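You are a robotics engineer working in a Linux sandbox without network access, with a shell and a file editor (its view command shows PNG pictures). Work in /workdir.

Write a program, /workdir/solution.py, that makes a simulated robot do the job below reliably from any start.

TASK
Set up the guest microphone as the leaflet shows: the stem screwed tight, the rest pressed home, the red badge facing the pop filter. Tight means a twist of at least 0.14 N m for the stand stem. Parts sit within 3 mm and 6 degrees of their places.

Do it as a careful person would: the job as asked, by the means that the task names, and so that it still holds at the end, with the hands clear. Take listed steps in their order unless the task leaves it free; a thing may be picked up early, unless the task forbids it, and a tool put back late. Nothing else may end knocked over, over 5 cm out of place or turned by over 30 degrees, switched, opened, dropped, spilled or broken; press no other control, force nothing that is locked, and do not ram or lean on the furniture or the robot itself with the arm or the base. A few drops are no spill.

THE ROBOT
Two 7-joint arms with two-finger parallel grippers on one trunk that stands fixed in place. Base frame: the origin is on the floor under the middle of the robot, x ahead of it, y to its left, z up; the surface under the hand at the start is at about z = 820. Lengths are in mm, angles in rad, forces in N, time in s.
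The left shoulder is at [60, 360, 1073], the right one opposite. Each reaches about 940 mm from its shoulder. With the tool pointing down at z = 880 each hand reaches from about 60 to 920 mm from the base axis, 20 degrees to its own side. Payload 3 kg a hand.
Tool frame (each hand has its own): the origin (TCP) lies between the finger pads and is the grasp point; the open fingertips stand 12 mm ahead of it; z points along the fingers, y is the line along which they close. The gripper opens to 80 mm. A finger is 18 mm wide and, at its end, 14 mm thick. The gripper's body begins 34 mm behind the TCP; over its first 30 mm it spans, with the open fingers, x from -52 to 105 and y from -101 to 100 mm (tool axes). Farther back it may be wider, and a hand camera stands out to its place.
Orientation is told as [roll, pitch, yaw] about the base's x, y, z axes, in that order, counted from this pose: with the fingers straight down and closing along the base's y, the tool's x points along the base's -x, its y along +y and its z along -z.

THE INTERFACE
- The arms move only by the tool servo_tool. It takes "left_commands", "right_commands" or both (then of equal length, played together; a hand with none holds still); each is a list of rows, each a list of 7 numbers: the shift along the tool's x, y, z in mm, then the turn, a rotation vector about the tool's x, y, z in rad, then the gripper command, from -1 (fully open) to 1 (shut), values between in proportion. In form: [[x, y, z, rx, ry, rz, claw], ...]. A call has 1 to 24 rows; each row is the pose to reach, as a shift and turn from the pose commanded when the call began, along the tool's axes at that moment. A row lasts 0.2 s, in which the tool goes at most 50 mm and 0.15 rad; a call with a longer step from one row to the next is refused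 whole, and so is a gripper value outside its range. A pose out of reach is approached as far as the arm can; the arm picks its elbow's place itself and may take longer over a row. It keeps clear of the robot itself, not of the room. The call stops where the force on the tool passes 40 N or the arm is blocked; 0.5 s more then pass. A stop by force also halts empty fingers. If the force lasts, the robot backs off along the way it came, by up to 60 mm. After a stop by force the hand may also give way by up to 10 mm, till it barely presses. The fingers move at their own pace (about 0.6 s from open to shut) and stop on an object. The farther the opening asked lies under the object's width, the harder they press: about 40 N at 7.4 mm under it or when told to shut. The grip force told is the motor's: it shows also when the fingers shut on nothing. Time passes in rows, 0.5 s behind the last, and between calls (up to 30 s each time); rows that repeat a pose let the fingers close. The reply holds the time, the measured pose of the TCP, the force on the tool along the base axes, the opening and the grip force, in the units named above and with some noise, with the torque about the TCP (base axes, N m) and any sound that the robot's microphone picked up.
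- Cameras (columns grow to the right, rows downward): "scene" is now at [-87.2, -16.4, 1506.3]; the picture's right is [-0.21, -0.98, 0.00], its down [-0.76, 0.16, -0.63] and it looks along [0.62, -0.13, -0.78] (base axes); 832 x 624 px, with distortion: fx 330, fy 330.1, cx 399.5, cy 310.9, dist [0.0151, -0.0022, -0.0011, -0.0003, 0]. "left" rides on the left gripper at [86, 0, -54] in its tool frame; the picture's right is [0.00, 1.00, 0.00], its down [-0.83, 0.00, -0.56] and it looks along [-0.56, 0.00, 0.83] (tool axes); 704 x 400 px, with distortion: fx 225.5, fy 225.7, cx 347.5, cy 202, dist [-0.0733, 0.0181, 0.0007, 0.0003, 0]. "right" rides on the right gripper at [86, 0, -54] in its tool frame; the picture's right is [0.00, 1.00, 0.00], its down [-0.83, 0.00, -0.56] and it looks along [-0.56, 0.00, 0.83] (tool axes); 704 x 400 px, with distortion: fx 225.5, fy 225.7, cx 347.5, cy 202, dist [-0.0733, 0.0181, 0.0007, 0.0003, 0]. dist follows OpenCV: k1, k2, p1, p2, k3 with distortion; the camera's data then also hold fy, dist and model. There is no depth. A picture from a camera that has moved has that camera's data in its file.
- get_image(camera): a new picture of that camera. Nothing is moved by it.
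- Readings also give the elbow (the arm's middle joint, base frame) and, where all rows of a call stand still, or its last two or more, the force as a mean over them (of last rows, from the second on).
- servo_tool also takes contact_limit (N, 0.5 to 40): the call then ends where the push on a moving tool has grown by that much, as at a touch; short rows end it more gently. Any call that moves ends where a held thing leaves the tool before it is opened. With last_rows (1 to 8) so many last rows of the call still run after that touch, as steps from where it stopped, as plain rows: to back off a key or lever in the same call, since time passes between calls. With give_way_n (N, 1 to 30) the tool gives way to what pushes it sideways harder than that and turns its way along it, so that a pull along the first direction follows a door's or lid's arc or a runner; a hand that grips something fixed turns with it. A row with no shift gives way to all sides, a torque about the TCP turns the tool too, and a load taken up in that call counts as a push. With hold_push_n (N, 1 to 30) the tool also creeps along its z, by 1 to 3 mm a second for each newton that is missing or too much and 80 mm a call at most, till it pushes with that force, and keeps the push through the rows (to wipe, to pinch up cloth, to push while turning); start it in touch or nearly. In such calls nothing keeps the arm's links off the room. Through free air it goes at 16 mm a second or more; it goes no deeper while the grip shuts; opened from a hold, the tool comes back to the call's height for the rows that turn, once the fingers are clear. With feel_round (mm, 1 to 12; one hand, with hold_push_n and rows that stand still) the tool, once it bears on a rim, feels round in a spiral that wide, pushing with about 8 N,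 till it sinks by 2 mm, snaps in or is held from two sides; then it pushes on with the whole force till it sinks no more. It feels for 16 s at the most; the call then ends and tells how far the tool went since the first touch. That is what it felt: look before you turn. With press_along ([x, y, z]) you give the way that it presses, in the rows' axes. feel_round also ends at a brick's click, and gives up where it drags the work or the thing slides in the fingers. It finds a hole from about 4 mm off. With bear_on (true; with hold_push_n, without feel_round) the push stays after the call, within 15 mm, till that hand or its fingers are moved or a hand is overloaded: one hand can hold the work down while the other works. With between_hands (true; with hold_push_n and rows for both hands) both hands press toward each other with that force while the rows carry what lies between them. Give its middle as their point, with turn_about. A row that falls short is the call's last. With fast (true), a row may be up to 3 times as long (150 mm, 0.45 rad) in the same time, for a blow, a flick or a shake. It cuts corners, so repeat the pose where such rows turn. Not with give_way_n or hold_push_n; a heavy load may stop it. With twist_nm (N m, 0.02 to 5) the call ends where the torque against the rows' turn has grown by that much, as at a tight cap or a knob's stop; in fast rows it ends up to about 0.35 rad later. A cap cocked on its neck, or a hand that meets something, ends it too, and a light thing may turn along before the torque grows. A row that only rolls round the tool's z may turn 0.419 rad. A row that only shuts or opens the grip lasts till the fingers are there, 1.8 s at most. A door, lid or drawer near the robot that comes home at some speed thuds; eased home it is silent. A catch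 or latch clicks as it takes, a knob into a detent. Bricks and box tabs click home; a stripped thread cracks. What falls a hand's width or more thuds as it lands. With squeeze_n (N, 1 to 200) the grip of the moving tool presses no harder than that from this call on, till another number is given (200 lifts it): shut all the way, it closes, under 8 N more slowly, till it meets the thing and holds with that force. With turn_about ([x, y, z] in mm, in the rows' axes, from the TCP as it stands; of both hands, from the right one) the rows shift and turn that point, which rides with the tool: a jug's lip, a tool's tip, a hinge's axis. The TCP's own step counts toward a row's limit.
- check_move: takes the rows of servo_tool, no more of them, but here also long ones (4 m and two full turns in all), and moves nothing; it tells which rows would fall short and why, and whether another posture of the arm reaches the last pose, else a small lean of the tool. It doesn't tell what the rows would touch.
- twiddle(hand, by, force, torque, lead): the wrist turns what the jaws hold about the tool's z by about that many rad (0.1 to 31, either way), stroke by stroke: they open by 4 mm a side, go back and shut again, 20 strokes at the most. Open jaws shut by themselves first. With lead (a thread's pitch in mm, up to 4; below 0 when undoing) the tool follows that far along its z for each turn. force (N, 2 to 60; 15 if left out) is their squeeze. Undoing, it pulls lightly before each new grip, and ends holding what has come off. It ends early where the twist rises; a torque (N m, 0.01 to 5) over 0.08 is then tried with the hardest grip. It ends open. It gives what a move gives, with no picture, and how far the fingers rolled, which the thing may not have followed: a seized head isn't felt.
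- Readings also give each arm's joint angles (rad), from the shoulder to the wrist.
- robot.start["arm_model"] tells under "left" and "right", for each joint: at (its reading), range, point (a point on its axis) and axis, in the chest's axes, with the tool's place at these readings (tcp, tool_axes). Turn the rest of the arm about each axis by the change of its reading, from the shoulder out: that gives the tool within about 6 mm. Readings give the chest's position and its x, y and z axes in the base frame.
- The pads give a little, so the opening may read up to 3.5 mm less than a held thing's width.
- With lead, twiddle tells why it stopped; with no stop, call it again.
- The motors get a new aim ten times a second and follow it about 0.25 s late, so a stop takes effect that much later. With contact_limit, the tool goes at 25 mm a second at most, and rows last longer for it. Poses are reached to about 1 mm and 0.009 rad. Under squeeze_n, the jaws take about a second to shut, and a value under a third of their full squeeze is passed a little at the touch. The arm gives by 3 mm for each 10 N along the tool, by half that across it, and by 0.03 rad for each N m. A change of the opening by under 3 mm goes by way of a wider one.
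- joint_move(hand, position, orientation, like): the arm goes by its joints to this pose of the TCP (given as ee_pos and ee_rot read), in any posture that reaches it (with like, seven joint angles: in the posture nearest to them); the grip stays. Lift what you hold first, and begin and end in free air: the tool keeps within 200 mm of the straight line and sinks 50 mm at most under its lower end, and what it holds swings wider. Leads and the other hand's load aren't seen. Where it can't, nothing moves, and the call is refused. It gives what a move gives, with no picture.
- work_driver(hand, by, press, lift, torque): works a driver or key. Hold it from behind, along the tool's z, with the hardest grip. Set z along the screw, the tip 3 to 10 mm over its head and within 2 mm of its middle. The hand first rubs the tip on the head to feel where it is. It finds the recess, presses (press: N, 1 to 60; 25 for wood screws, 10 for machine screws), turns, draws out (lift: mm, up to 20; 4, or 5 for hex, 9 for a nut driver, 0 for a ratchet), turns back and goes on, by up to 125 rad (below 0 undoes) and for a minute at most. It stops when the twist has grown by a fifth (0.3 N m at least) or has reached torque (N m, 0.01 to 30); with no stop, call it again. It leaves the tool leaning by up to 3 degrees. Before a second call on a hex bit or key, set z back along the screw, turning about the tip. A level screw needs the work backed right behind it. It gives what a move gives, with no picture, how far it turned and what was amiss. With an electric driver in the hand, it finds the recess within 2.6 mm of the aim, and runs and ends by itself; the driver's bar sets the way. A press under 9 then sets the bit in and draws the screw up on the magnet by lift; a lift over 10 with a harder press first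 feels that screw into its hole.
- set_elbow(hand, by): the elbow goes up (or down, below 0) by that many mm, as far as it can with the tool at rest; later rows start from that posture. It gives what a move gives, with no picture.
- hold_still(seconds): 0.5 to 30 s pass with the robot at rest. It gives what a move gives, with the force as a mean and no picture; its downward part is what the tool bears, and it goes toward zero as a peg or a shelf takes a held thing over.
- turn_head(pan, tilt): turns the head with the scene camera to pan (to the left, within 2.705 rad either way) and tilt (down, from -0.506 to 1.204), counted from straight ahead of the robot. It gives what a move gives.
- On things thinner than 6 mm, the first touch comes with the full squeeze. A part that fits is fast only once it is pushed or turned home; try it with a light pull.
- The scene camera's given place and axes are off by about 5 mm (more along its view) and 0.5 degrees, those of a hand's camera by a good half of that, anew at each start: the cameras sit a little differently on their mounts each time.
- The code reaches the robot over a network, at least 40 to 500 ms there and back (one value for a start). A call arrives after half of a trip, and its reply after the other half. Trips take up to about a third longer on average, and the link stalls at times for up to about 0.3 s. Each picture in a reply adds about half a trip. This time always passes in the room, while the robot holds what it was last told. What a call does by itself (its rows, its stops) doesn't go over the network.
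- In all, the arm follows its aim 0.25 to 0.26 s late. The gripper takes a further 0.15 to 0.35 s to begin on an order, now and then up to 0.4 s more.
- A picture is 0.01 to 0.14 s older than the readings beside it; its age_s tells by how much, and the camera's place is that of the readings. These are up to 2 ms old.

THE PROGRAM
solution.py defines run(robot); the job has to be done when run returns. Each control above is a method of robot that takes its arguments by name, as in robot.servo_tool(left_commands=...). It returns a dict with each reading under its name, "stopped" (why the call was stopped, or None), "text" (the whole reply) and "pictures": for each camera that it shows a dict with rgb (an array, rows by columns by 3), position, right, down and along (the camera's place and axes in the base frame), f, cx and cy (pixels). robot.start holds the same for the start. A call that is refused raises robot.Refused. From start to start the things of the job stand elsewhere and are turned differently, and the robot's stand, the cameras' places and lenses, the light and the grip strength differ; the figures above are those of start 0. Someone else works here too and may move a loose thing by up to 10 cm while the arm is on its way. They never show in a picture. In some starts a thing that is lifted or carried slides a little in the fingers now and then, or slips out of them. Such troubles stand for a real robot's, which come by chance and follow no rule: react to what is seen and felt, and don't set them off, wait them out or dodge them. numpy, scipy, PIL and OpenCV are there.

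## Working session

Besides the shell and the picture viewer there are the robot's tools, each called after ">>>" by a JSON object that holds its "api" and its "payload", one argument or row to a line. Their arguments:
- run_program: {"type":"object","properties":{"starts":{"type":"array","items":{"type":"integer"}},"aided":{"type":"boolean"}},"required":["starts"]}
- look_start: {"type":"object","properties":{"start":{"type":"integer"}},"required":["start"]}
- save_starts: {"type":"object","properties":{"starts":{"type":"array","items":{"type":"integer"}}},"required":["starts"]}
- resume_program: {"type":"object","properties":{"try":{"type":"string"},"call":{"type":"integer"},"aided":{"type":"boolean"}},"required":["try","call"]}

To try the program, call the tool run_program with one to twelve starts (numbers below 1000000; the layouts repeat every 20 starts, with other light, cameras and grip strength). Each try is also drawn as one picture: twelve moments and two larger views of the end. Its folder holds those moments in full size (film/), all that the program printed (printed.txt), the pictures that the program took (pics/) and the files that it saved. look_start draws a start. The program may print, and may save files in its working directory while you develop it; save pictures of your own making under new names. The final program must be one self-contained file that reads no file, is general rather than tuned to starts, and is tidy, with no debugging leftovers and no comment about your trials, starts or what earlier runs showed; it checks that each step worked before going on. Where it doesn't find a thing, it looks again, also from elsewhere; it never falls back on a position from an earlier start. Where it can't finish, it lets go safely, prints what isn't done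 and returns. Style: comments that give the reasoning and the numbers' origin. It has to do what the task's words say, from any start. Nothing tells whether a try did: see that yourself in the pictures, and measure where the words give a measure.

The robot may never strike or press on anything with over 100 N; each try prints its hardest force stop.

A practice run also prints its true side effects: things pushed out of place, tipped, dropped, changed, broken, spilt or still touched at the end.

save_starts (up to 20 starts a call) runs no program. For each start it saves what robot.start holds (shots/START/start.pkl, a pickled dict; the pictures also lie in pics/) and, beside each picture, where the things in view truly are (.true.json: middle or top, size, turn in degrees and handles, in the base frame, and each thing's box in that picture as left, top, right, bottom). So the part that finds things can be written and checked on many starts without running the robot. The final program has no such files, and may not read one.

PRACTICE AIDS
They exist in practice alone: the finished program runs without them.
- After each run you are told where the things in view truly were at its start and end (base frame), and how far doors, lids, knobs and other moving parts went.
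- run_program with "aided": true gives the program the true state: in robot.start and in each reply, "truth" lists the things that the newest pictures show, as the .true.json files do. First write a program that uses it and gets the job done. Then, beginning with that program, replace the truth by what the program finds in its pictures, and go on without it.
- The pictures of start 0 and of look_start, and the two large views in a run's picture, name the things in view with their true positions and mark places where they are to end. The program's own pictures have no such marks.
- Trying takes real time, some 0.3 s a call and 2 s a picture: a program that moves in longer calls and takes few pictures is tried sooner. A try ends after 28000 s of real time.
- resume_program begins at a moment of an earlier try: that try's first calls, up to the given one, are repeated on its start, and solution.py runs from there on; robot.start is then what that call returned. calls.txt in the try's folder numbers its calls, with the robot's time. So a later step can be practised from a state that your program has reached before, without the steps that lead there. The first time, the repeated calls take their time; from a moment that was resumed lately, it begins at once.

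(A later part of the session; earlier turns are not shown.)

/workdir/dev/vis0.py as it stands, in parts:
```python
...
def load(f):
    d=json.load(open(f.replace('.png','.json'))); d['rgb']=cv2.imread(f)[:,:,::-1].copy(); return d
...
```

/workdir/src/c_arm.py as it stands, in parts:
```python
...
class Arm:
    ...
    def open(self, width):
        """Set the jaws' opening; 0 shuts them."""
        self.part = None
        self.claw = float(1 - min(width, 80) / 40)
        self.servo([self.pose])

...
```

```bash
cd /workdir; grep -v " look " runs/022_start108/trace.txt | cut -c1-250
```

```text
  24.3  survey  #18 cpu 4.3 back 132 cams [ 90.7  -0.6 -58.1] [ 80.2   0.8 -50.2]
          foot at [419.8 -65.1 844.9] tilt 0.1 spin 179.8 true [420.0, -65.0, 845.0] yaw -90.0 tilt 0 z [820.0, 870.0]
          stem at [ 345.5 -170.4  855.6] tilt 0.1 spin 0.0 true [346.0, -170.0, 855.0] yaw 120.0 tilt 0 z [820.0, 891.0]
          shock mount at [496.2  68.4 844.9] tilt 0.0 spin -0.0 true [496.0, 68.0, 845.0] yaw -64.0 tilt 0 z [820.0, 870.0]
          microphone at [ 322.5 -275.5  883.9] tilt 0.2 spin 0.2 true [323.0, -276.0, 884.0] yaw 1.0 tilt 0 z [820.0, 948.0]
          foam hood at [ 487.9 -203.5  851.4] tilt 0.2 spin 0.0 true [488.0, -203.0, 851.0] yaw 97.0 tilt 0 z [820.0, 882.0]
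          pop filter at [396.9 191.  827.1] tilt 90.5 spin -152.4 true [397.0, 190.0, 827.0] yaw -96.0 tilt 90 z [820.0, 834.0]
  34.0   track stem  #21 cpu 0.0 stem at [ 346.6 -170.4  855.7] tilt 0.1 spin 0.2 true [346.0, -170.0, 855.0] yaw 120.0 tilt 0 z [820.0, 891.0] sup 0.66 pres 0.56
  40.1   #25 servo_tool right {'contact_limit': 5} [346.4, -168.7, 858.2] w 52.0 g 0.1 F [0.3, -0.8, 0.0] | 
  40.1   track stem  #26 cpu 0.0 stem at [ 346.  -170.6  855.9] tilt 0.1 spin 0.4 true [346.0, -170.0, 855.0] yaw 120.0 tilt 0 z [820.0, 891.0] sup 0.62 pres 0.80
  44.2  pick stem #30 cpu 0.2 right yaw -66 w 24.4 g 32 clear 12
  49.9  carry right #33 cpu 0.2 
  49.9  measure_held right #34 cpu 0.1 off [-0.3  0.3 30.5] tilt 0.2 spin -54.6 in hand [0.1 0.  0.8] stem at [419.9 -65.4 912.3] tilt 0.3 spin 124.8 true [420.0, -66.0, 912.0] yaw -115.0 tilt 0 z [876.0, 947.0]
  52.6  measure_held right #38 cpu 0.1 off [-0.7 -0.2 16.5] tilt 0.1 spin -55.1 in hand [0.3 0.  0.5] stem at [420.4 -65.2 898.2] tilt 0.4 spin 124.2 true [420.0, -66.0, 897.0] yaw -115.0 tilt 0 z [862.0, 933.0]
  55.0    #40 servo_tool right {'contact_limit': 4} [419.7, -64.8, 894.9] w 24.4 g 31.8 F [0.1, 0.3, 1.5] | stopped in row 5 (right hand): touch
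  55.0   lower right #40 cpu 0.0 off [-0.  -0.4 10.2] tilt 0.3 spin -55.1 true [419.0, -65.0, 891.0] yaw -115.0 tilt 0 z [856.0, 927.0]
  58.4   #41 servo_tool right {'hold_push_n': 6} [419.7, -66.2, 890.9] w 24.4 g 31.2 F [0.8, -3.9, 5.1] | 
  60.4   #42 servo_tool right {'contact_limit': 9} [419.7, -66.2, 890.9] w 24.4 g 32.3 F [-0.1, -3.6, -0.6] | stopped in row 7 (right hand): touch
  60.4  start_thread right  #42 cpu 0.0 True off [-0.2  1.3  6.2] tilt 1.1 spin -167.6 true [419.0, -66.0, 887.0] yaw 132.0 tilt 0 z [852.0, 923.0]
  83.2   #49 twiddle right {'by': 2.0000000000000004, 'force': 20, 'torque': 0.22, 'lead': 1.5} [419.1, -65.8, 888.4] w 37.9 g 0.0 F [-0.1, 0.0, -0.2] | fingers rolled: 2.007 strokes: 3
 103.1   #54 twiddle right {'by': 2.0000000000000004, 'force': 20, 'torque': 0.22, 'lead': 1.5} [419.0, -66.0, 888.5] w 38.1 g 0.0 F [0.2, 0.0, 0.3] | fingers rolled: 2.007 strokes: 3
 120.6   #56 twiddle right {'by': 2.0000000000000004, 'force': 20, 'torque': 0.22, 'lead': 1.5} [418.8, -66.1, 888.0] w 38.6 g 0.1 F [-0.7, 0.0, -0.1] | fingers rolled: 2.007 strokes: 3
 140.5   #62 twiddle right {'by': 2.0000000000000004, 'force': 20, 'torque': 0.22, 'lead': 1.5} [419.0, -66.0, 887.2] w 38.7 g 0.1 F [-0.3, -0.1, 0.0] | fingers rolled: 2.007 strokes: 3
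 160.3   #67 twiddle right {'by': 2.0000000000000004, 'force': 20, 'torque': 0.22, 'lead': 1.5} [419.2, -66.2, 887.4] w 38.5 g 0.0 F [0.1, 0.1, -0.2] | fingers rolled: 2.007 strokes: 3
 180.9   #72 twiddle right {'by': 2.0000000000000004, 'force': 20, 'torque': 0.22, 'lead': 1.5} [419.0, -65.9, 886.7] w 38.3 g 0.0 F [0.6, 0.4, 0.2] | fingers rolled: 2.007 strokes: 3
 201.2   #78 twiddle right {'by': 2.0000000000000004, 'force': 20, 'torque': 0.22, 'lead': 1.5} [419.0, -66.0, 886.1] w 38.2 g 0.1 F [-0.6, -0.6, -0.2] | fingers rolled: 2.007 strokes: 3
 221.0   #83 twiddle right {'by': 2.0000000000000004, 'force': 20, 'torque': 0.22, 'lead': 1.5} [418.7, -65.9, 885.9] w 38.4 g 0.1 F [-0.4, -0.4, 0.0] | fingers rolled: 2.007 strokes: 3
 241.3   #88 twiddle right {'by': 2.0000000000000004, 'force': 20, 'torque': 0.22, 'lead': 1.5} [419.2, -65.9, 885.0] w 38.7 g 0.1 F [-0.1, -0.3, 0.4] | fingers rolled: 2.007 strokes: 3
 261.3   #94 twiddle right {'by': 2.0000000000000004, 'force': 20, 'torque': 0.22, 'lead': 1.5} [418.9, -65.8, 884.8] w 39.1 g 0.0 F [0.8, 0.5, 0.5] | fingers rolled: 2.007 strokes: 3
 281.5   #99 twiddle right {'by': 2.0000000000000004, 'force': 20, 'torque': 0.22, 'lead': 1.5} [419.2, -66.1, 884.0] w 38.2 g 0.1 F [-0.1, -0.2, -0.2] | fingers rolled: 2.007 strokes: 3
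 300.8   #104 twiddle right {'by': 2.0000000000000004, 'force': 20, 'torque': 0.22, 'lead': 1.5} [418.8, -66.0, 884.3] w 38.2 g 0.0 F [0.5, 0.2, -0.5] | fingers rolled: 1.117 strokes: 3 stopped: the twist at the wrist rose to the torque asked for
 300.8  screw right #104 cpu 0.7 
 307.9  inspect right stem #110 cpu 0.2 True off [ 0.4 -0.1  0.3] tilt 0.3 spin 0.0 true [419.0, -66.0, 882.0] yaw -127.0 tilt 0 z [846.0, 917.0] foot true [419.0, -66.0, 845.0] yaw -91.0 tilt 0 z [820.0, 870.0]
 311.7   track shock mount  #114 cpu 0.0 shock mount at [495.8  68.1 845.5] tilt 0.1 spin 0.0 true [496.0, 68.0, 845.0] yaw -64.0 tilt 0 z [820.0, 870.0] sup 0.85 pres 0.94
 316.9   #118 servo_tool right {'contact_limit': 5} [496.8, 66.3, 856.8] w 79.5 g 0.0 F [-0.2, -0.8, -0.3] | 
 316.9   track shock mount  #119 cpu 0.0 shock mount at [495.9  67.7 845.6] tilt 0.2 spin 0.2 true [496.0, 68.0, 845.0] yaw -64.0 tilt 0 z [820.0, 870.0] sup 0.77 pres 0.92
 320.3  pick shock mount #122 cpu 0.2 right yaw -0 w 57.2 g 32 clear 21
 323.5  carry right #125 cpu 0.1 
 323.5  measure_held right #126 cpu 0.1 off [-1.2  0.6 35.7] tilt 0.5 spin 179.8 in hand [-0.7 -0.1 -0.2] shock mount at [420.  -67.2 965. ] tilt 0.7 spin -0.9 true [420.0, -67.0, 964.0] yaw -65.0 tilt 1 z [939.0, 989.0]
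 326.2  measure_held right #130 cpu 0.1 off [-0.5 -0.6 19. ] tilt 0.1 spin 179.8 in hand [-0.7 -0.  -0.2] shock mount at [419.6 -65.7 948.3] tilt 0.2 spin -0.9 true [420.0, -66.0, 947.0] yaw -65.0 tilt 0 z [922.0, 973.0]
 330.2    #134 servo_tool right {'contact_limit': 4} [419.3, -65.7, 952.6] w 57.2 g 31.6 F [-0.6, 0.3, 0.8] | stopped in row 4 (right hand): touch
 330.2   lower right #134 cpu 0.0 off [-0.9 -0.5 12.5] tilt 0.2 spin -179.7 true [420.0, -66.0, 941.0] yaw -64.0 tilt 1 z [916.0, 967.0]
 333.2   #135 servo_tool right {'hold_push_n': 10} [418.7, -66.0, 940.8] w 57.2 g 31.9 F [-3.6, -4.8, 8.5] | heard: snap
 333.2  press_home right #135 cpu 0.0 True off [-0.5 -0.2  0.7] tilt 0.2 spin -179.6 true [419.0, -66.0, 929.0] yaw -64.0 tilt 1 z [904.0, 955.0]
 340.3  inspect right shock mount #141 cpu 0.2 True off [ 0.3 -0.2  0.5] tilt 0.3 spin -179.6 true [419.0, -66.0, 929.0] yaw -64.0 tilt 0 z [904.0, 954.0] foot true [419.0, -66.0, 845.0] yaw -91.0 tilt 0 z [820.0, 870.0]
 343.1   track microphone  #143 cpu 0.0 microphone at [ 322.3 -275.8  883.7] tilt 0.3 spin -0.2 true [323.0, -276.0, 884.0] yaw 1.0 tilt 0 z [820.0, 948.0] sup 0.71 pres 0.85
 346.5   track microphone  #145 cpu 0.0 microphone at [ 323.  -276.   883.6] tilt 0.2 spin -0.7 true [323.0, -276.0, 884.0] yaw 1.0 tilt 0 z [820.0, 948.0] sup 0.72 pres 0.90
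 353.1   track microphone  #148 cpu 0.0 microphone at [ 322.6 -274.8  883.6] tilt 0.2 spin -0.3 true [323.0, -276.0, 884.0] yaw 1.0 tilt 0 z [820.0, 948.0] sup 0.71 pres 0.81
 357.6   track microphone  #151 cpu 0.0 microphone at [ 323.6 -275.5  883.7] tilt 0.1 spin -88.8 true [323.0, -276.0, 884.0] yaw 1.0 tilt 0 z [820.0, 948.0] sup 0.75 pres 0.84
 363.5   #155 servo_tool right {'contact_limit': 5} [322.6, -275.1, 921.0] w 63.9 g 0.0 F [-0.2, 0.1, -0.4] | 
 363.5   track microphone  #156 cpu 0.0 microphone at [ 323.5 -275.7  883.8] tilt 0.2 spin -88.6 true [323.0, -276.0, 884.0] yaw 1.0 tilt 0 z [820.0, 948.0] sup 0.77 pres 0.87
 367.7  pick microphone #160 cpu 0.5 right yaw 1 w 35.9 g 32 clear 89
 372.4  carry right #163 cpu 0.1 
 372.4  measure_held right #164 cpu 0.1 off [ 0.5 -0.4 53.6] tilt 0.5 spin 0.2 in hand [ 0.1 -0.1 -0.4] microphone at [ 419.3  -65.9 1041.6] tilt 0.4 spin 179.5 true [419.0, -66.0, 1041.0] yaw -91.0 tilt 0 z [977.0, 1105.0]
 375.3  measure_held right #168 cpu 0.1 off [-0.3 -0.2 36.2] tilt 0.3 spin -0.2 in hand [ 0.2 -0.2 -1.1] microphone at [ 419.9  -66.7 1024.2] tilt 0.5 spin 179.1 true [420.0, -67.0, 1023.0] yaw -92.0 tilt 1 z [959.0, 1087.0]
 381.1    #172 servo_tool right {'contact_limit': 4} [419.4, -66.7, 1025.1] w 35.9 g 32.1 F [-0.6, 0.7, -2.7] | stopped in row 13 (right hand): touch
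 381.1   lower right #172 cpu 0.0 off [-0.1  0.2  2. ] tilt 0.3 spin 0.3 true [420.0, -67.0, 989.0] yaw -91.0 tilt 0 z [924.0, 1053.0]
 384.1   #173 servo_tool right {'hold_push_n': 10} [419.4, -67.0, 1024.8] w 35.9 g 32.1 F [-1.8, 2.1, 8.8] | 
 384.1  press_home right #173 cpu 0.0 True off [-0.1  0.4  1.7] tilt 0.3 spin 0.3 true [420.0, -67.0, 988.0] yaw -91.0 tilt 0 z [924.0, 1052.0]
 393.0  inspect right microphone #179 cpu 0.2 True off [-0.6  0.3  0.4] tilt 0.1 spin -0.7 true [419.0, -67.0, 988.0] yaw -91.0 tilt 0 z [924.0, 1052.0] foot true [419.0, -66.0, 845.0] yaw -91.0 tilt 0 z [820.0, 870.0]
 397.9   track foam hood  #183 cpu 0.0 foam hood at [ 482.8 -199.1  851.4] tilt 0.3 spin -0.2 true [464.0, -196.0, 851.0] yaw 97.0 tilt 0 z [820.0, 883.0] sup 0.28 pres 0.92
 402.4   #187 servo_tool right {'contact_limit': 5} [486.2, -197.5, 895.4] w 79.8 g 0.1 F [-0.3, 0.1, -1.2] | the right forearm leant on something, up to 42 N hardest press of base, trunk or arm so far: 41 N stopped in row 8 (right hand): the arm was
 402.4   TROUBLE the right hand was stopped on its way | 
 403.2   #188 servo_tool right {} [486.2, -197.5, 895.4] w 79.8 g 0.1 F [0.1, 0.4, 0.1] | the right forearm leant on something, up to 8 N hardest press of base, trunk or arm so far: 41 N
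 404.4   #189 servo_tool right {} [486.2, -197.6, 956.2] w 79.8 g 0.0 F [0.3, 0.8, -0.2] | the right forearm leant on something, up to 8 N hardest press of base, trunk or arm so far: 41 N
 404.4  let_go #189 cpu 0.0 
 405.1   #190 servo_tool left {} [378.7, 381.5, 1139.3] w 79.9 g 0.1 F [1.4, 0.1, 0.9] | hardest press of base, trunk or arm so far: 41 N
 407.3   #191 servo_tool right {} [380.6, -379.5, 1138.4] w 79.8 g 0.0 F [0.4, 0.0, 1.1] | hardest press of base, trunk or arm so far: 41 N
 408.1   #192 servo_tool right {} [380.7, -379.4, 1138.4] w 79.8 g 0.1 F [-0.4, 0.5, 0.9] | hardest press of base, trunk or arm so far: 41 N
 410.6   #193 servo_tool left {} [368.9, 170.7, 1088.7] w 79.9 g 0.2 F [-0.4, 0.3, 0.2] | hardest press of base, trunk or arm so far: 41 N
 413.3   #195 servo_tool left {} [351.3, -29.8, 1092.7] w 79.9 g 0.1 F [1.5, 0.1, -0.1] | hardest press of base, trunk or arm so far: 41 N
 417.2   #197 servo_tool left {} [394.2, -19.1, 1039.2] w 79.9 g 0.1 F [-0.7, -0.5, 0.0] | hardest press of base, trunk or arm so far: 41 N
 420.4   #199 servo_tool left {} [380.9, 378.9, 1139.7] w 79.9 g 0.1 F [-0.3, 0.7, 0.2] | hardest press of base, trunk or arm so far: 41 N
 422.9   #200 servo_tool right {} [369.4, -230.2, 1090.6] w 79.8 g 0.0 F [-0.2, -0.2, 0.5] | hardest press of base, trunk or arm so far: 41 N
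 425.5   #202 servo_tool right {} [359.7, -31.1, 1069.3] w 79.8 g 0.0 F [-1.1, 0.3, -0.3] | hardest press of base, trunk or arm so far: 41 N
 428.6   #204 servo_tool right {} [378.3, -38.8, 1121.2] w 79.8 g 0.0 F [0.2, 0.3, 0.5] | hardest press of base, trunk or arm so far: 41 N
 429.4   #205 servo_tool right {} [378.7, -41.0, 1088.8] w 79.8 g 0.1 F [-0.3, 0.2, -0.3] | hardest press of base, trunk or arm so far: 41 N
 429.4  survey  #206 cpu 3.9 back 132 cams [ 89.6   0.8 -58.1] [ 80.8   1.5 -49.8]
          foot at [419.  -66.6 845. ] tilt 0.4 spin 179.0 true [419.0, -66.0, 845.0] yaw -91.0 tilt 0 z [820.0, 870.0]
          stem at [419.1 -66.9 881.5] tilt 0.4 spin 179.0 true [419.0, -66.0, 882.0] yaw -127.0 tilt 0 z [846.0, 917.0]
          shock mount at [419.1 -67.2 929. ] tilt 0.4 spin 179.0 true [419.0, -66.0, 929.0] yaw -64.0 tilt 0 z [904.0, 954.0]
          microphone at [419.2 -67.5 987.7] tilt 0.4 spin 179.0 true [419.0, -66.0, 988.0] yaw -91.0 tilt 0 z [924.0, 1052.0]
          foam hood at [ 424.7 -183.1  851.3] tilt 0.2 spin -0.0 true [425.0, -183.0, 851.0] yaw 106.0 tilt 0 z [820.0, 882.0]
          pop filter at [397.1 190.4 826.8] tilt 90.5 spin -135.9 true [397.0, 190.0, 827.0] yaw -96.0 tilt 90 z [820.0, 834.0]
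 433.9   #207 servo_tool right {} [378.5, -40.8, 1089.2] w 79.8 g 0.0 F [0.1, 0.1, -0.3] | hardest press of base, trunk or arm so far: 41 N
 434.7   #208 servo_tool right {} [378.1, -40.6, 1119.6] w 79.8 g 0.1 F [-1.0, 0.2, -0.1] | hardest press of base, trunk or arm so far: 41 N
 436.3   #209 servo_tool right {} [424.2, -181.9, 1012.2] w 79.8 g 0.0 F [-0.5, 0.3, 1.2] | hardest press of base, trunk or arm so far: 41 N
 437.4   #210 servo_tool right {} [424.9, -182.7, 920.1] w 79.8 g 0.1 F [0.6, 0.7, -0.3] | hardest press of base, trunk or arm so far: 41 N
 437.4   track foam hood  #211 cpu 0.0 foam hood at [ 424.3 -183.4  851.2] tilt 0.3 spin 0.9 true [425.0, -183.0, 851.0] yaw 106.0 tilt 0 z [820.0, 882.0] sup 0.86 pres 1.00
 438.4   #212 servo_tool right {} [424.6, -184.4, 920.1] w 79.8 g 0.0 F [-0.1, 0.1, 0.5] | hardest press of base, trunk or arm so far: 41 N
 439.1   #213 servo_tool right {} [423.8, -183.5, 920.0] w 79.8 g 0.1 F [-0.5, -0.6, 0.6] | hardest press of base, trunk or arm so far: 41 N
 442.3   #214 servo_tool right {'contact_limit': 5} [423.6, -184.3, 857.4] w 79.8 g 0.1 F [0.5, 0.6, 0.4] | hardest press of base, trunk or arm so far: 41 N
 442.3   track foam hood  #215 cpu 0.0 foam hood at [ 424.1 -183.6  851.5] tilt 0.8 spin 1.5 true [425.0, -183.0, 851.0] yaw 106.0 tilt 0 z [820.0, 882.0] sup 0.74 pres 1.00
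 443.2   #216 servo_tool right {} [424.0, -183.4, 858.6] w 79.8 g 0.0 F [-0.5, 0.2, 0.3] | hardest press of base, trunk or arm so far: 41 N
 444.9   #217 servo_tool right {} [423.7, -183.4, 858.4] w 53.9 g 32.0 F [-0.4, -0.3, -0.1] | hardest press of base, trunk or arm so far: 41 N
 444.9  pick foam hood #217 cpu 0.3 right yaw 67 w 53.9 g 32 clear 26
 445.7   #218 servo_tool right {} [424.0, -183.6, 884.8] w 53.9 g 31.8 F [-0.3, 0.6, 0.5] | hardest press of base, trunk or arm so far: 41 N
 447.1   #219 servo_tool right {} [425.1, -180.5, 1002.4] w 53.9 g 32.0 F [0.1, 0.2, -0.2] | hardest press of base, trunk or arm so far: 41 N
 449.7   #220 servo_tool right {} [417.6, -71.4, 1203.9] w 53.9 g 31.9 F [0.3, -0.8, -0.2] | hardest press of base, trunk or arm so far: 41 N
 450.9   #221 servo_tool right {} [419.5, -69.1, 1111.5] w 53.9 g 32.2 F [0.0, -0.7, 0.9] | hardest press of base, trunk or arm so far: 41 N
 450.9  carry right #221 cpu 0.3 
 450.9  measure_held right #222 cpu 0.1 off [-0.6  0.  72.2] tilt 0.4 spin 105.2 in hand [-0.6  0.5 -1.1] foam hood at [ 420.1  -68.7 1105.6] tilt 0.7 spin -76.0 true [420.0, -69.0, 1105.0] yaw 29.0 tilt 2 z [1073.0, 1136.0]
 452.0  #223 servo_tool right {} [419.8, -68.0, 1096.0] w 53.9 g 31.8 F [-0.5, 0.1, 0.4] | hardest press of base, trunk or arm so far: 41 N
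 452.8  #224 servo_tool right {} [418.5, -68.1, 1095.3] w 53.9 g 32.3 F [0.1, -0.7, -0.4] | hardest press of base, trunk or arm so far: 41 N
 453.6  #225 servo_tool right {} [418.5, -69.0, 1095.3] w 53.9 g 32.3 F [0.6, -0.9, -0.2] | hardest press of base, trunk or arm so far: 41 N
 453.6  measure_held right #226 cpu 0.1 off [ 0.7  1.  57.5] tilt 1.0 spin 105.3 in hand [-0.   1.1 -2.6] foam hood at [ 418.6  -68.  1090.9] tilt 0.8 spin -75.7 true [419.0, -69.0, 1088.0] yaw 29.0 tilt 1 z [1056.0, 1120.0]
 454.5  #227 servo_tool right {} [419.1, -69.6, 1093.7] w 53.9 g 32.2 F [-0.3, -0.1, -0.4] | hardest press of base, trunk or arm so far: 41 N
 455.3  #228 servo_tool right {} [419.0, -68.6, 1093.9] w 53.9 g 32.0 F [0.1, 0.2, 0.2] | hardest press of base, trunk or arm so far: 41 N
 456.1  #229 servo_tool right {} [418.9, -68.5, 1092.9] w 53.9 g 32.9 F [-0.3, 0.6, -0.2] | hardest press of base, trunk or arm so far: 41 N
 456.1  measure_held right #230 cpu 0.1 off [ 0.4 -0.4 55.3] tilt 0.4 spin 104.8 in hand [ 0.1  1.2 -2.8] foam hood at [ 419.   -67.3 1088.7] tilt 0.5 spin -76.1 true [420.0, -68.0, 1086.0] yaw 28.0 tilt 2 z [1053.0, 1118.0]
 457.1  #231 servo_tool right {} [419.2, -69.5, 1094.0] w 53.9 g 32.3 F [-1.6, 1.1, -0.4] | hardest press of base, trunk or arm so far: 41 N
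 457.8  #232 servo_tool right {} [419.1, -68.7, 1093.4] w 53.9 g 31.8 F [0.9, 0.6, -0.6] | hardest press of base, trunk or arm so far: 41 N
 458.6  #233 servo_tool right {} [418.9, -69.5, 1094.1] w 53.9 g 31.7 F [0.4, -0.2, -0.6] | hardest press of base, trunk or arm so far: 41 N
 463.1    #234 servo_tool right {'contact_limit': 4} [419.2, -69.7, 1041.4] w 53.9 g 32.1 F [-0.8, 0.0, 0.5] | heard: snap hardest press of base, trunk or arm so far: 41 N stopped in row 20 (right hand): touch
 463.1   lower right #234 cpu 0.0 off [-0.3  0.9  3.8] tilt 0.1 spin 105.2 true [420.0, -69.0, 1034.0] yaw 29.0 tilt 2 z [1002.0, 1066.0]
 466.1   #235 servo_tool right {'hold_push_n': 10} [419.5, -69.5, 1041.3] w 53.9 g 32.4 F [-1.8, -0.9, 10.9] | hardest press of base, trunk or arm so far: 41 N
 466.1  press_home right #235 cpu 0.0 True off [-0.7  0.8  3.7] tilt 0.3 spin 105.2 true [420.0, -69.0, 1034.0] yaw 29.0 tilt 2 z [1002.0, 1066.0]
 467.5  #236 servo_tool right {} [419.4, -69.5, 1041.4] w 80.1 g 0.1 F [-0.7, 0.1, -0.5] | hardest press of base, trunk or arm so far: 41 N
 468.5  #237 servo_tool right {} [419.9, -69.5, 1100.7] w 80.1 g 0.0 F [-0.2, 0.7, -0.3] | hardest press of base, trunk or arm so far: 41 N
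 470.3   #238 servo_tool right {} [376.1, -97.2, 1101.5] w 80.1 g 0.0 F [-0.3, 0.1, 0.2] | hardest press of base, trunk or arm so far: 41 N
 472.8   #240 servo_tool right {} [379.3, -39.1, 1103.4] w 80.1 g 0.1 F [0.0, 0.5, 0.5] | hardest press of base, trunk or arm so far: 41 N
 472.8  inspect right foam hood #241 cpu 0.2 True off [-0.2 -1.4  0.3] tilt 1.5 spin 105.2 true [419.0, -66.0, 1034.0] yaw 28.0 tilt 0 z [1003.0, 1065.0] foot true [419.0, -66.0, 845.0] yaw -91.0 tilt 0 z [820.0, 870.0]
 474.2   #242 servo_tool left {} [380.4, 379.0, 1139.8] w 41.1 g 0.1 F [0.7, 0.0, -0.2] | hardest press of base, trunk or arm so far: 41 N
 476.6   #243 servo_tool right {} [381.0, -382.1, 1139.0] w 80.1 g 0.0 F [-0.8, 0.4, 0.7] | hardest press of base, trunk or arm so far: 41 N
 481.1   #244 servo_tool left {} [348.9, 226.2, 916.4] w 41.1 g 0.0 F [-0.3, -0.3, -0.6] | hardest press of base, trunk or arm so far: 41 N
 482.5   #245 servo_tool left {} [342.1, 197.9, 872.2] w 41.1 g 0.1 F [0.0, 0.5, -0.4] | hardest press of base, trunk or arm so far: 41 N
 482.5   track pop filter  #246 cpu 0.0 pop filter at [395.8 189.8 826.8] tilt 90.2 spin -118.5 true [397.0, 190.0, 827.0] yaw -96.0 tilt 90 z [820.0, 834.0] sup 0.67 pres 0.97
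 483.4   #247 servo_tool left {} [340.3, 195.9, 872.6] w 41.1 g 0.0 F [-0.3, 0.0, -0.7] | hardest press of base, trunk or arm so far: 41 N
 484.2   #248 servo_tool left {} [340.1, 196.9, 871.4] w 41.1 g 0.1 F [-0.3, -0.2, 0.0] | hardest press of base, trunk or arm so far: 41 N
 485.0   #249 servo_tool left {} [341.1, 195.8, 872.5] w 41.1 g 0.0 F [-0.5, 0.7, 0.1] | hardest press of base, trunk or arm so far: 41 N
 487.1   #250 servo_tool left {'contact_limit': 5} [339.9, 196.7, 835.2] w 41.1 g 0.0 F [0.2, 0.4, 0.5] | hardest press of base, trunk or arm so far: 41 N
 487.1   track pop filter  #251 cpu 0.0 pop filter at [395.9 189.8 826.7] tilt 89.9 spin -84.9 true [397.0, 190.0, 827.0] yaw -96.0 tilt 90 z [820.0, 834.0] sup 0.73 pres 0.97
 488.1   #252 servo_tool left {} [339.4, 195.8, 834.0] w 41.1 g 0.1 F [0.3, -0.5, -0.3] | hardest press of base, trunk or arm so far: 41 N
 488.9   #253 servo_tool left {} [340.7, 195.9, 835.0] w 41.1 g 0.1 F [0.1, 0.0, 0.4] | hardest press of base, trunk or arm so far: 41 N
 489.6   #254 servo_tool left {} [340.1, 196.4, 835.2] w 41.1 g 0.1 F [-0.8, 0.0, 0.4] | hardest press of base, trunk or arm so far: 41 N
 491.0   #255 servo_tool left {} [340.2, 196.5, 835.1] w 12.6 g 32.5 F [-0.2, 0.1, 0.2] | hardest press of base, trunk or arm so far: 41 N
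 491.0  pick pop filter #255 cpu 0.2 left yaw 174 w 12.6 g 32 clear 47
 491.8   #256 servo_tool left {} [340.2, 196.1, 859.8] w 12.5 g 32.4 F [0.4, -0.2, 0.0] | hardest press of base, trunk or arm so far: 41 N
 494.9   #257 servo_tool left {} [357.4, 85.0, 970.8] w 12.5 g 32.3 F [-0.6, 0.7, 0.1] | hardest press of base, trunk or arm so far: 41 N
 496.2   #258 servo_tool left {} [353.7, -67.2, 940.5] w 12.5 g 31.9 F [-0.2, 0.3, -0.1] | hardest press of base, trunk or arm so far: 41 N
 496.2  carry left #258 cpu 0.1 
 496.2  measure_held left #259 cpu 0.2 off [ 1.6  1.7 42.9] tilt 0.5 spin 179.9 in hand [0.4 0.6 7.2] pop filter at [361.4 -68.4 996.8] tilt 0.7 spin -1.0 true [363.0, -68.0, 997.0] yaw -90.0 tilt 1 z [893.0, 1101.0]
 497.5  #260 servo_tool left {} [356.3, -65.0, 923.6] w 12.5 g 32.5 F [-0.7, -0.8, -0.3] | hardest press of base, trunk or arm so far: 41 N
 498.3  #261 servo_tool left {} [355.4, -63.9, 922.3] w 12.5 g 32.3 F [1.1, 0.3, -0.2] | hardest press of base, trunk or arm so far: 41 N
 499.1  #262 servo_tool left {} [354.5, -64.9, 923.6] w 12.5 g 31.5 F [-0.1, -0.5, -0.3] | hardest press of base, trunk or arm so far: 41 N
 499.1  measure_held left #263 cpu 0.2 off [-0.  -0.9 26.3] tilt 0.3 spin -180.0 in hand [0.5 0.6 8. ] pop filter at [362.2 -66.  980. ] tilt 0.5 spin -0.8 true [363.0, -65.0, 980.0] yaw -90.0 tilt 0 z [876.0, 1084.0]
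 500.2  #264 servo_tool left {} [354.8, -66.4, 923.4] w 12.5 g 32.0 F [0.0, 0.0, 0.1] | hardest press of base, trunk or arm so far: 41 N
 500.9  #265 servo_tool left {} [354.9, -65.2, 923.0] w 12.5 g 32.3 F [0.0, 0.4, -0.5] | hardest press of base, trunk or arm so far: 41 N
 501.7  #266 servo_tool left {} [355.0, -66.6, 923.0] w 12.5 g 32.1 F [0.4, -0.2, -0.2] | hardest press of base, trunk or arm so far: 41 N
 504.2    #267 servo_tool left {'contact_limit': 4} [355.2, -65.9, 901.6] w 12.5 g 31.7 F [-0.3, 0.2, -1.2] | hardest press of base, trunk or arm so far: 41 N stopped in row 10 (left hand): touch
 504.2   lower left #267 cpu 0.0 off [-0.3  0.1  4.2] tilt 0.3 spin -180.0 true [364.0, -67.0, 958.0] yaw -90.0 tilt 1 z [854.0, 1063.0]
 507.2   #268 servo_tool left {'hold_push_n': 10} [355.1, -65.6, 897.5] w 12.6 g 32.2 F [-4.8, 6.6, 11.5] | heard: snap hardest press of base, trunk or arm so far: 41 N
 507.2  press_home left #268 cpu 0.0 True off [-0.7 -0.   0.2] tilt 0.4 spin -179.7 true [363.0, -66.0, 954.0] yaw -90.0 tilt 0 z [850.0, 1058.0]
 508.8  #269 servo_tool left {} [355.0, -65.5, 897.4] w 40.7 g 0.1 F [0.0, 0.6, -0.2] | hardest press of base, trunk or arm so far: 41 N
 509.6  #270 servo_tool left {} [320.3, -64.9, 894.4] w 40.7 g 0.1 F [-0.5, -0.7, 0.0] | hardest press of base, trunk or arm so far: 41 N
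 511.4   #271 servo_tool left {} [322.7, -65.9, 1072.4] w 40.7 g 0.1 F [1.1, 0.2, -0.2] | hardest press of base, trunk or arm so far: 41 N
 518.1   #272 servo_tool left {} [367.5, -90.9, 1118.1] w 40.7 g 0.1 F [-0.1, -1.0, -0.7] | left hand out of reach, approached as far as the arm can: row 20 (row 20: joint 1, 7 at its end (1 is at the shoulder); short by 3.0 mm and 0.07 rad) hardest 
 518.9   #273 servo_tool left {} [367.3, -90.4, 1119.3] w 40.7 g 0.1 F [0.2, 0.8, -0.7] | left hand out of reach, approached as far as the arm can: row 1 (row 1: joint 1, 7 at its end (1 is at the shoulder); short by 4.0 mm and 0.105 rad) hardest pre
 519.6   #274 servo_tool left {} [366.6, -89.5, 1118.5] w 40.7 g 0.1 F [-0.1, -0.3, -0.8] | left hand out of reach, approached as far as the arm can: row 1 (row 1: joint 1, 7 at its end (1 is at the shoulder); short by 9.0 mm and 0.105 rad) hardest p
 524.4   #276 servo_tool left {} [373.0, -61.3, 1103.9] w 40.7 g 0.0 F [-0.2, 0.2, 0.6] | hardest press of base, trunk or arm so far: 41 N
 528.0   #277 servo_tool left {} [377.6, -38.0, 1092.8] w 40.7 g 0.0 F [0.8, 0.6, 0.7] | hardest press of base, trunk or arm so far: 41 N
 528.0  inspect left pop filter #278 cpu 0.5 True off [ 0.2 -0.4  0.7] tilt 0.3 spin -179.1 true [363.0, -66.0, 954.0] yaw -90.0 tilt 0 z [850.0, 1058.0] foot true [419.0, -66.0, 845.0] yaw -91.0 tilt 0 z [820.0, 870.0]
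 531.8  #279 servo_tool left {} [381.4, 379.6, 1137.7] w 40.7 g 0.1 F [0.6, -0.7, -0.1] | hardest press of base, trunk or arm so far: 41 N
```

View /workdir/runs/022_start108/film.png

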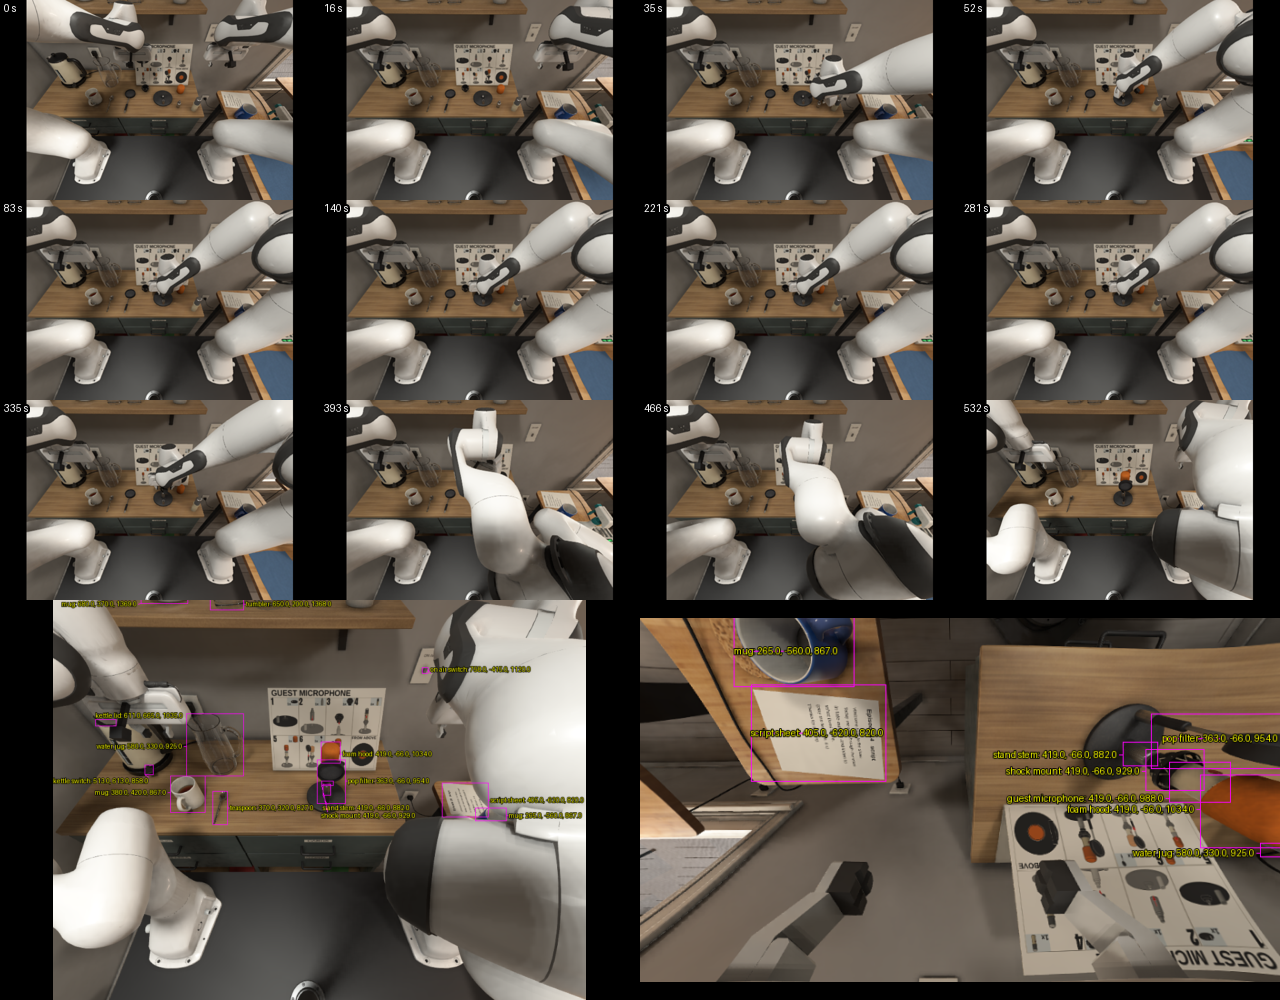

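```bash
cd /workdir; ls runs/022_start108; sed -n '47,50p;142,150p' runs/022_start108/calls.txt | cut -c1-200; python3 - <<'E'
import pickle,numpy as np
np.set_printoptions(precision=2,suppress=True,linewidth=200)
S=pickle.load(open('/workdir/shots/0/start.pkl','rb'))
for a in('left','right'):
    m=S['arm_model'][a]
    print(a,{k:v for k,v in m.items() if k!='joints'} if isinstance(m,dict) else m)
    for j in m.get('joints',[]): print('  ',j)
for s in range(0,20,4):
    S=pickle.load(open('/workdir/shots/%d/start.pkl'%s,'rb')); print(S['right_ee_pos'],S['right_joint angles'],S['right_elbow'],S['left_ee_pos'],S['left_joint angles'],S['left_elbow'])
E
```

```text
calls.txt
film
film.png
log.pkl
pics
printed.txt
solution.py
trace.txt
47 67.0 s servo_tool
48 67.7 s servo_tool
49 83.2 s twiddle
50 85.2 s servo_tool
142 343.1 s servo_tool
143 343.2 s get_image
144 346.5 s servo_tool
145 346.6 s get_image
146 351.3 s servo_tool
147 353.1 s servo_tool
148 353.1 s get_image
149 354.4 s servo_tool
150 357.6 s servo_tool
left {'at': [0.53896, 0.09879, 0.12322, 1.77291, -0.01257, 1.27077, 0.66532], 'range': [[-2.86234, 2.86234], [-1.72788, 1.72788], [-2.86234, 2.86234], [0.10472, 3.03687], [-2.86234, 2.86234], [-0.57596, 3.12414], [-3.64774, 2.07694]], 'point': [[60.0, 360.0, 0.0], [60.0, 360.0, 0.0], [86.7, 344.0, 314.5], [151.5, 293.5, 306.4], [459.9, 52.8, 271.7], [459.9, 52.8, 271.7], [529.1, -1.5, 164.7]], 'axis': [[0.0, 0.0, -1.0], [0.5133, 0.8582, 0.0], [-0.0846, 0.0506, -0.9951], [0.6143, 0.7889, -0.0121], [-0.7515, 0.5898, 0.2956], [0.6173, 0.7867, -0.0001], [0.0001, 0.0, 1.0]], 'slides': [False, False, False, False, False, False, False], 'tcp': [529.1, -1.5, 64.7], 'tool_axes': [[-1.0, 0.0, 0.0001], [0.0, 1.0, 0.0], [-0.0001, 0.0, -1.0]]}
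right {'at': [0.03299, -0.62657, -0.0089, 2.59443, -0.00576, 1.17373, 0.02793], 'range': [[-2.86234, 2.86234], [-1.72788, 1.72788], [-2.86234, 2.86234], [0.10472, 3.03687], [-2.86234, 2.86234], [-0.57596, 3.12414], [-3.64774, 2.07694]], 'point': [[60.0, -360.0, 0.0], [60.0, -360.0, 0.0], [-125.2, -366.1, 256.0], [-58.4, -364.6, 304.4], [327.5, -354.3, 231.9], [327.5, -354.3, 231.9], [415.5, -351.9, 124.9]], 'axis': [[0.0, 0.0, 1.0], [-0.0329, 0.9995, 0.0], [-0.586, -0.0193, 0.8101], [-0.0257, 0.9997, 0.0052], [0.9218, 0.0257, -0.3868], [-0.0279, 0.9996, 0.0], [-0.0002, 0.0, -1.0]], 'slides': [False, False, False, False, False, False, False], 'tcp': [415.5, -351.9, 24.9], 'tool_axes': [[-1.0, -0.0001, 0.0002], [-0.0001, 1.0, 0.0], [-0.0002, 0.0, -1.0]]}
[415.5, -351.9, 1098.0] [0.033, -0.627, -0.009, 2.595, -0.005, 1.175, 0.028] [-60.2, -365.4, 1375.5] [529.0, -1.6, 1137.8] [0.539, 0.099, 0.124, 1.773, -0.012, 1.271, 0.665] [150.1, 294.1, 1377.4]
[613.2, -302.9, 1159.1] [0.068, -0.019, 0.035, 1.864, 0.0, 1.297, 0.103] [136.9, -353.3, 1388.9] [524.9, 178.1, 1167.0] [0.262, -0.197, 0.101, 2.042, 0.021, 1.295, 0.356] [75.3, 346.4, 1400.2]
[484.8, -280.9, 1075.7] [0.099, -0.353, 0.08, 2.431, 0.031, 1.061, 0.159] [28.5, -355.4, 1395.2] [404.7, 68.9, 1133.3] [0.572, -0.335, 0.115, 2.264, 0.04, 1.211, 0.667] [33.8, 364.8, 1399.3]
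[479.2, -265.2, 1075.1] [0.11, -0.36, 0.106, 2.44, 0.042, 1.061, 0.188] [25.7, -355.8, 1397.9] [586.1, 190.4, 1142.8] [0.222, -0.026, 0.089, 1.915, 0.002, 1.253, 0.309] [129.5, 337.3, 1391.5]
[438.4, -284.3, 1115.7] [0.105, -0.536, 0.08, 2.48, 0.044, 1.196, 0.159] [-29.8, -363.7, 1388.0] [464.5, 139.7, 1161.9] [0.309, -0.318, 0.168, 2.173, 0.054, 1.285, 0.452] [35.4, 352.9, 1400.7]
```

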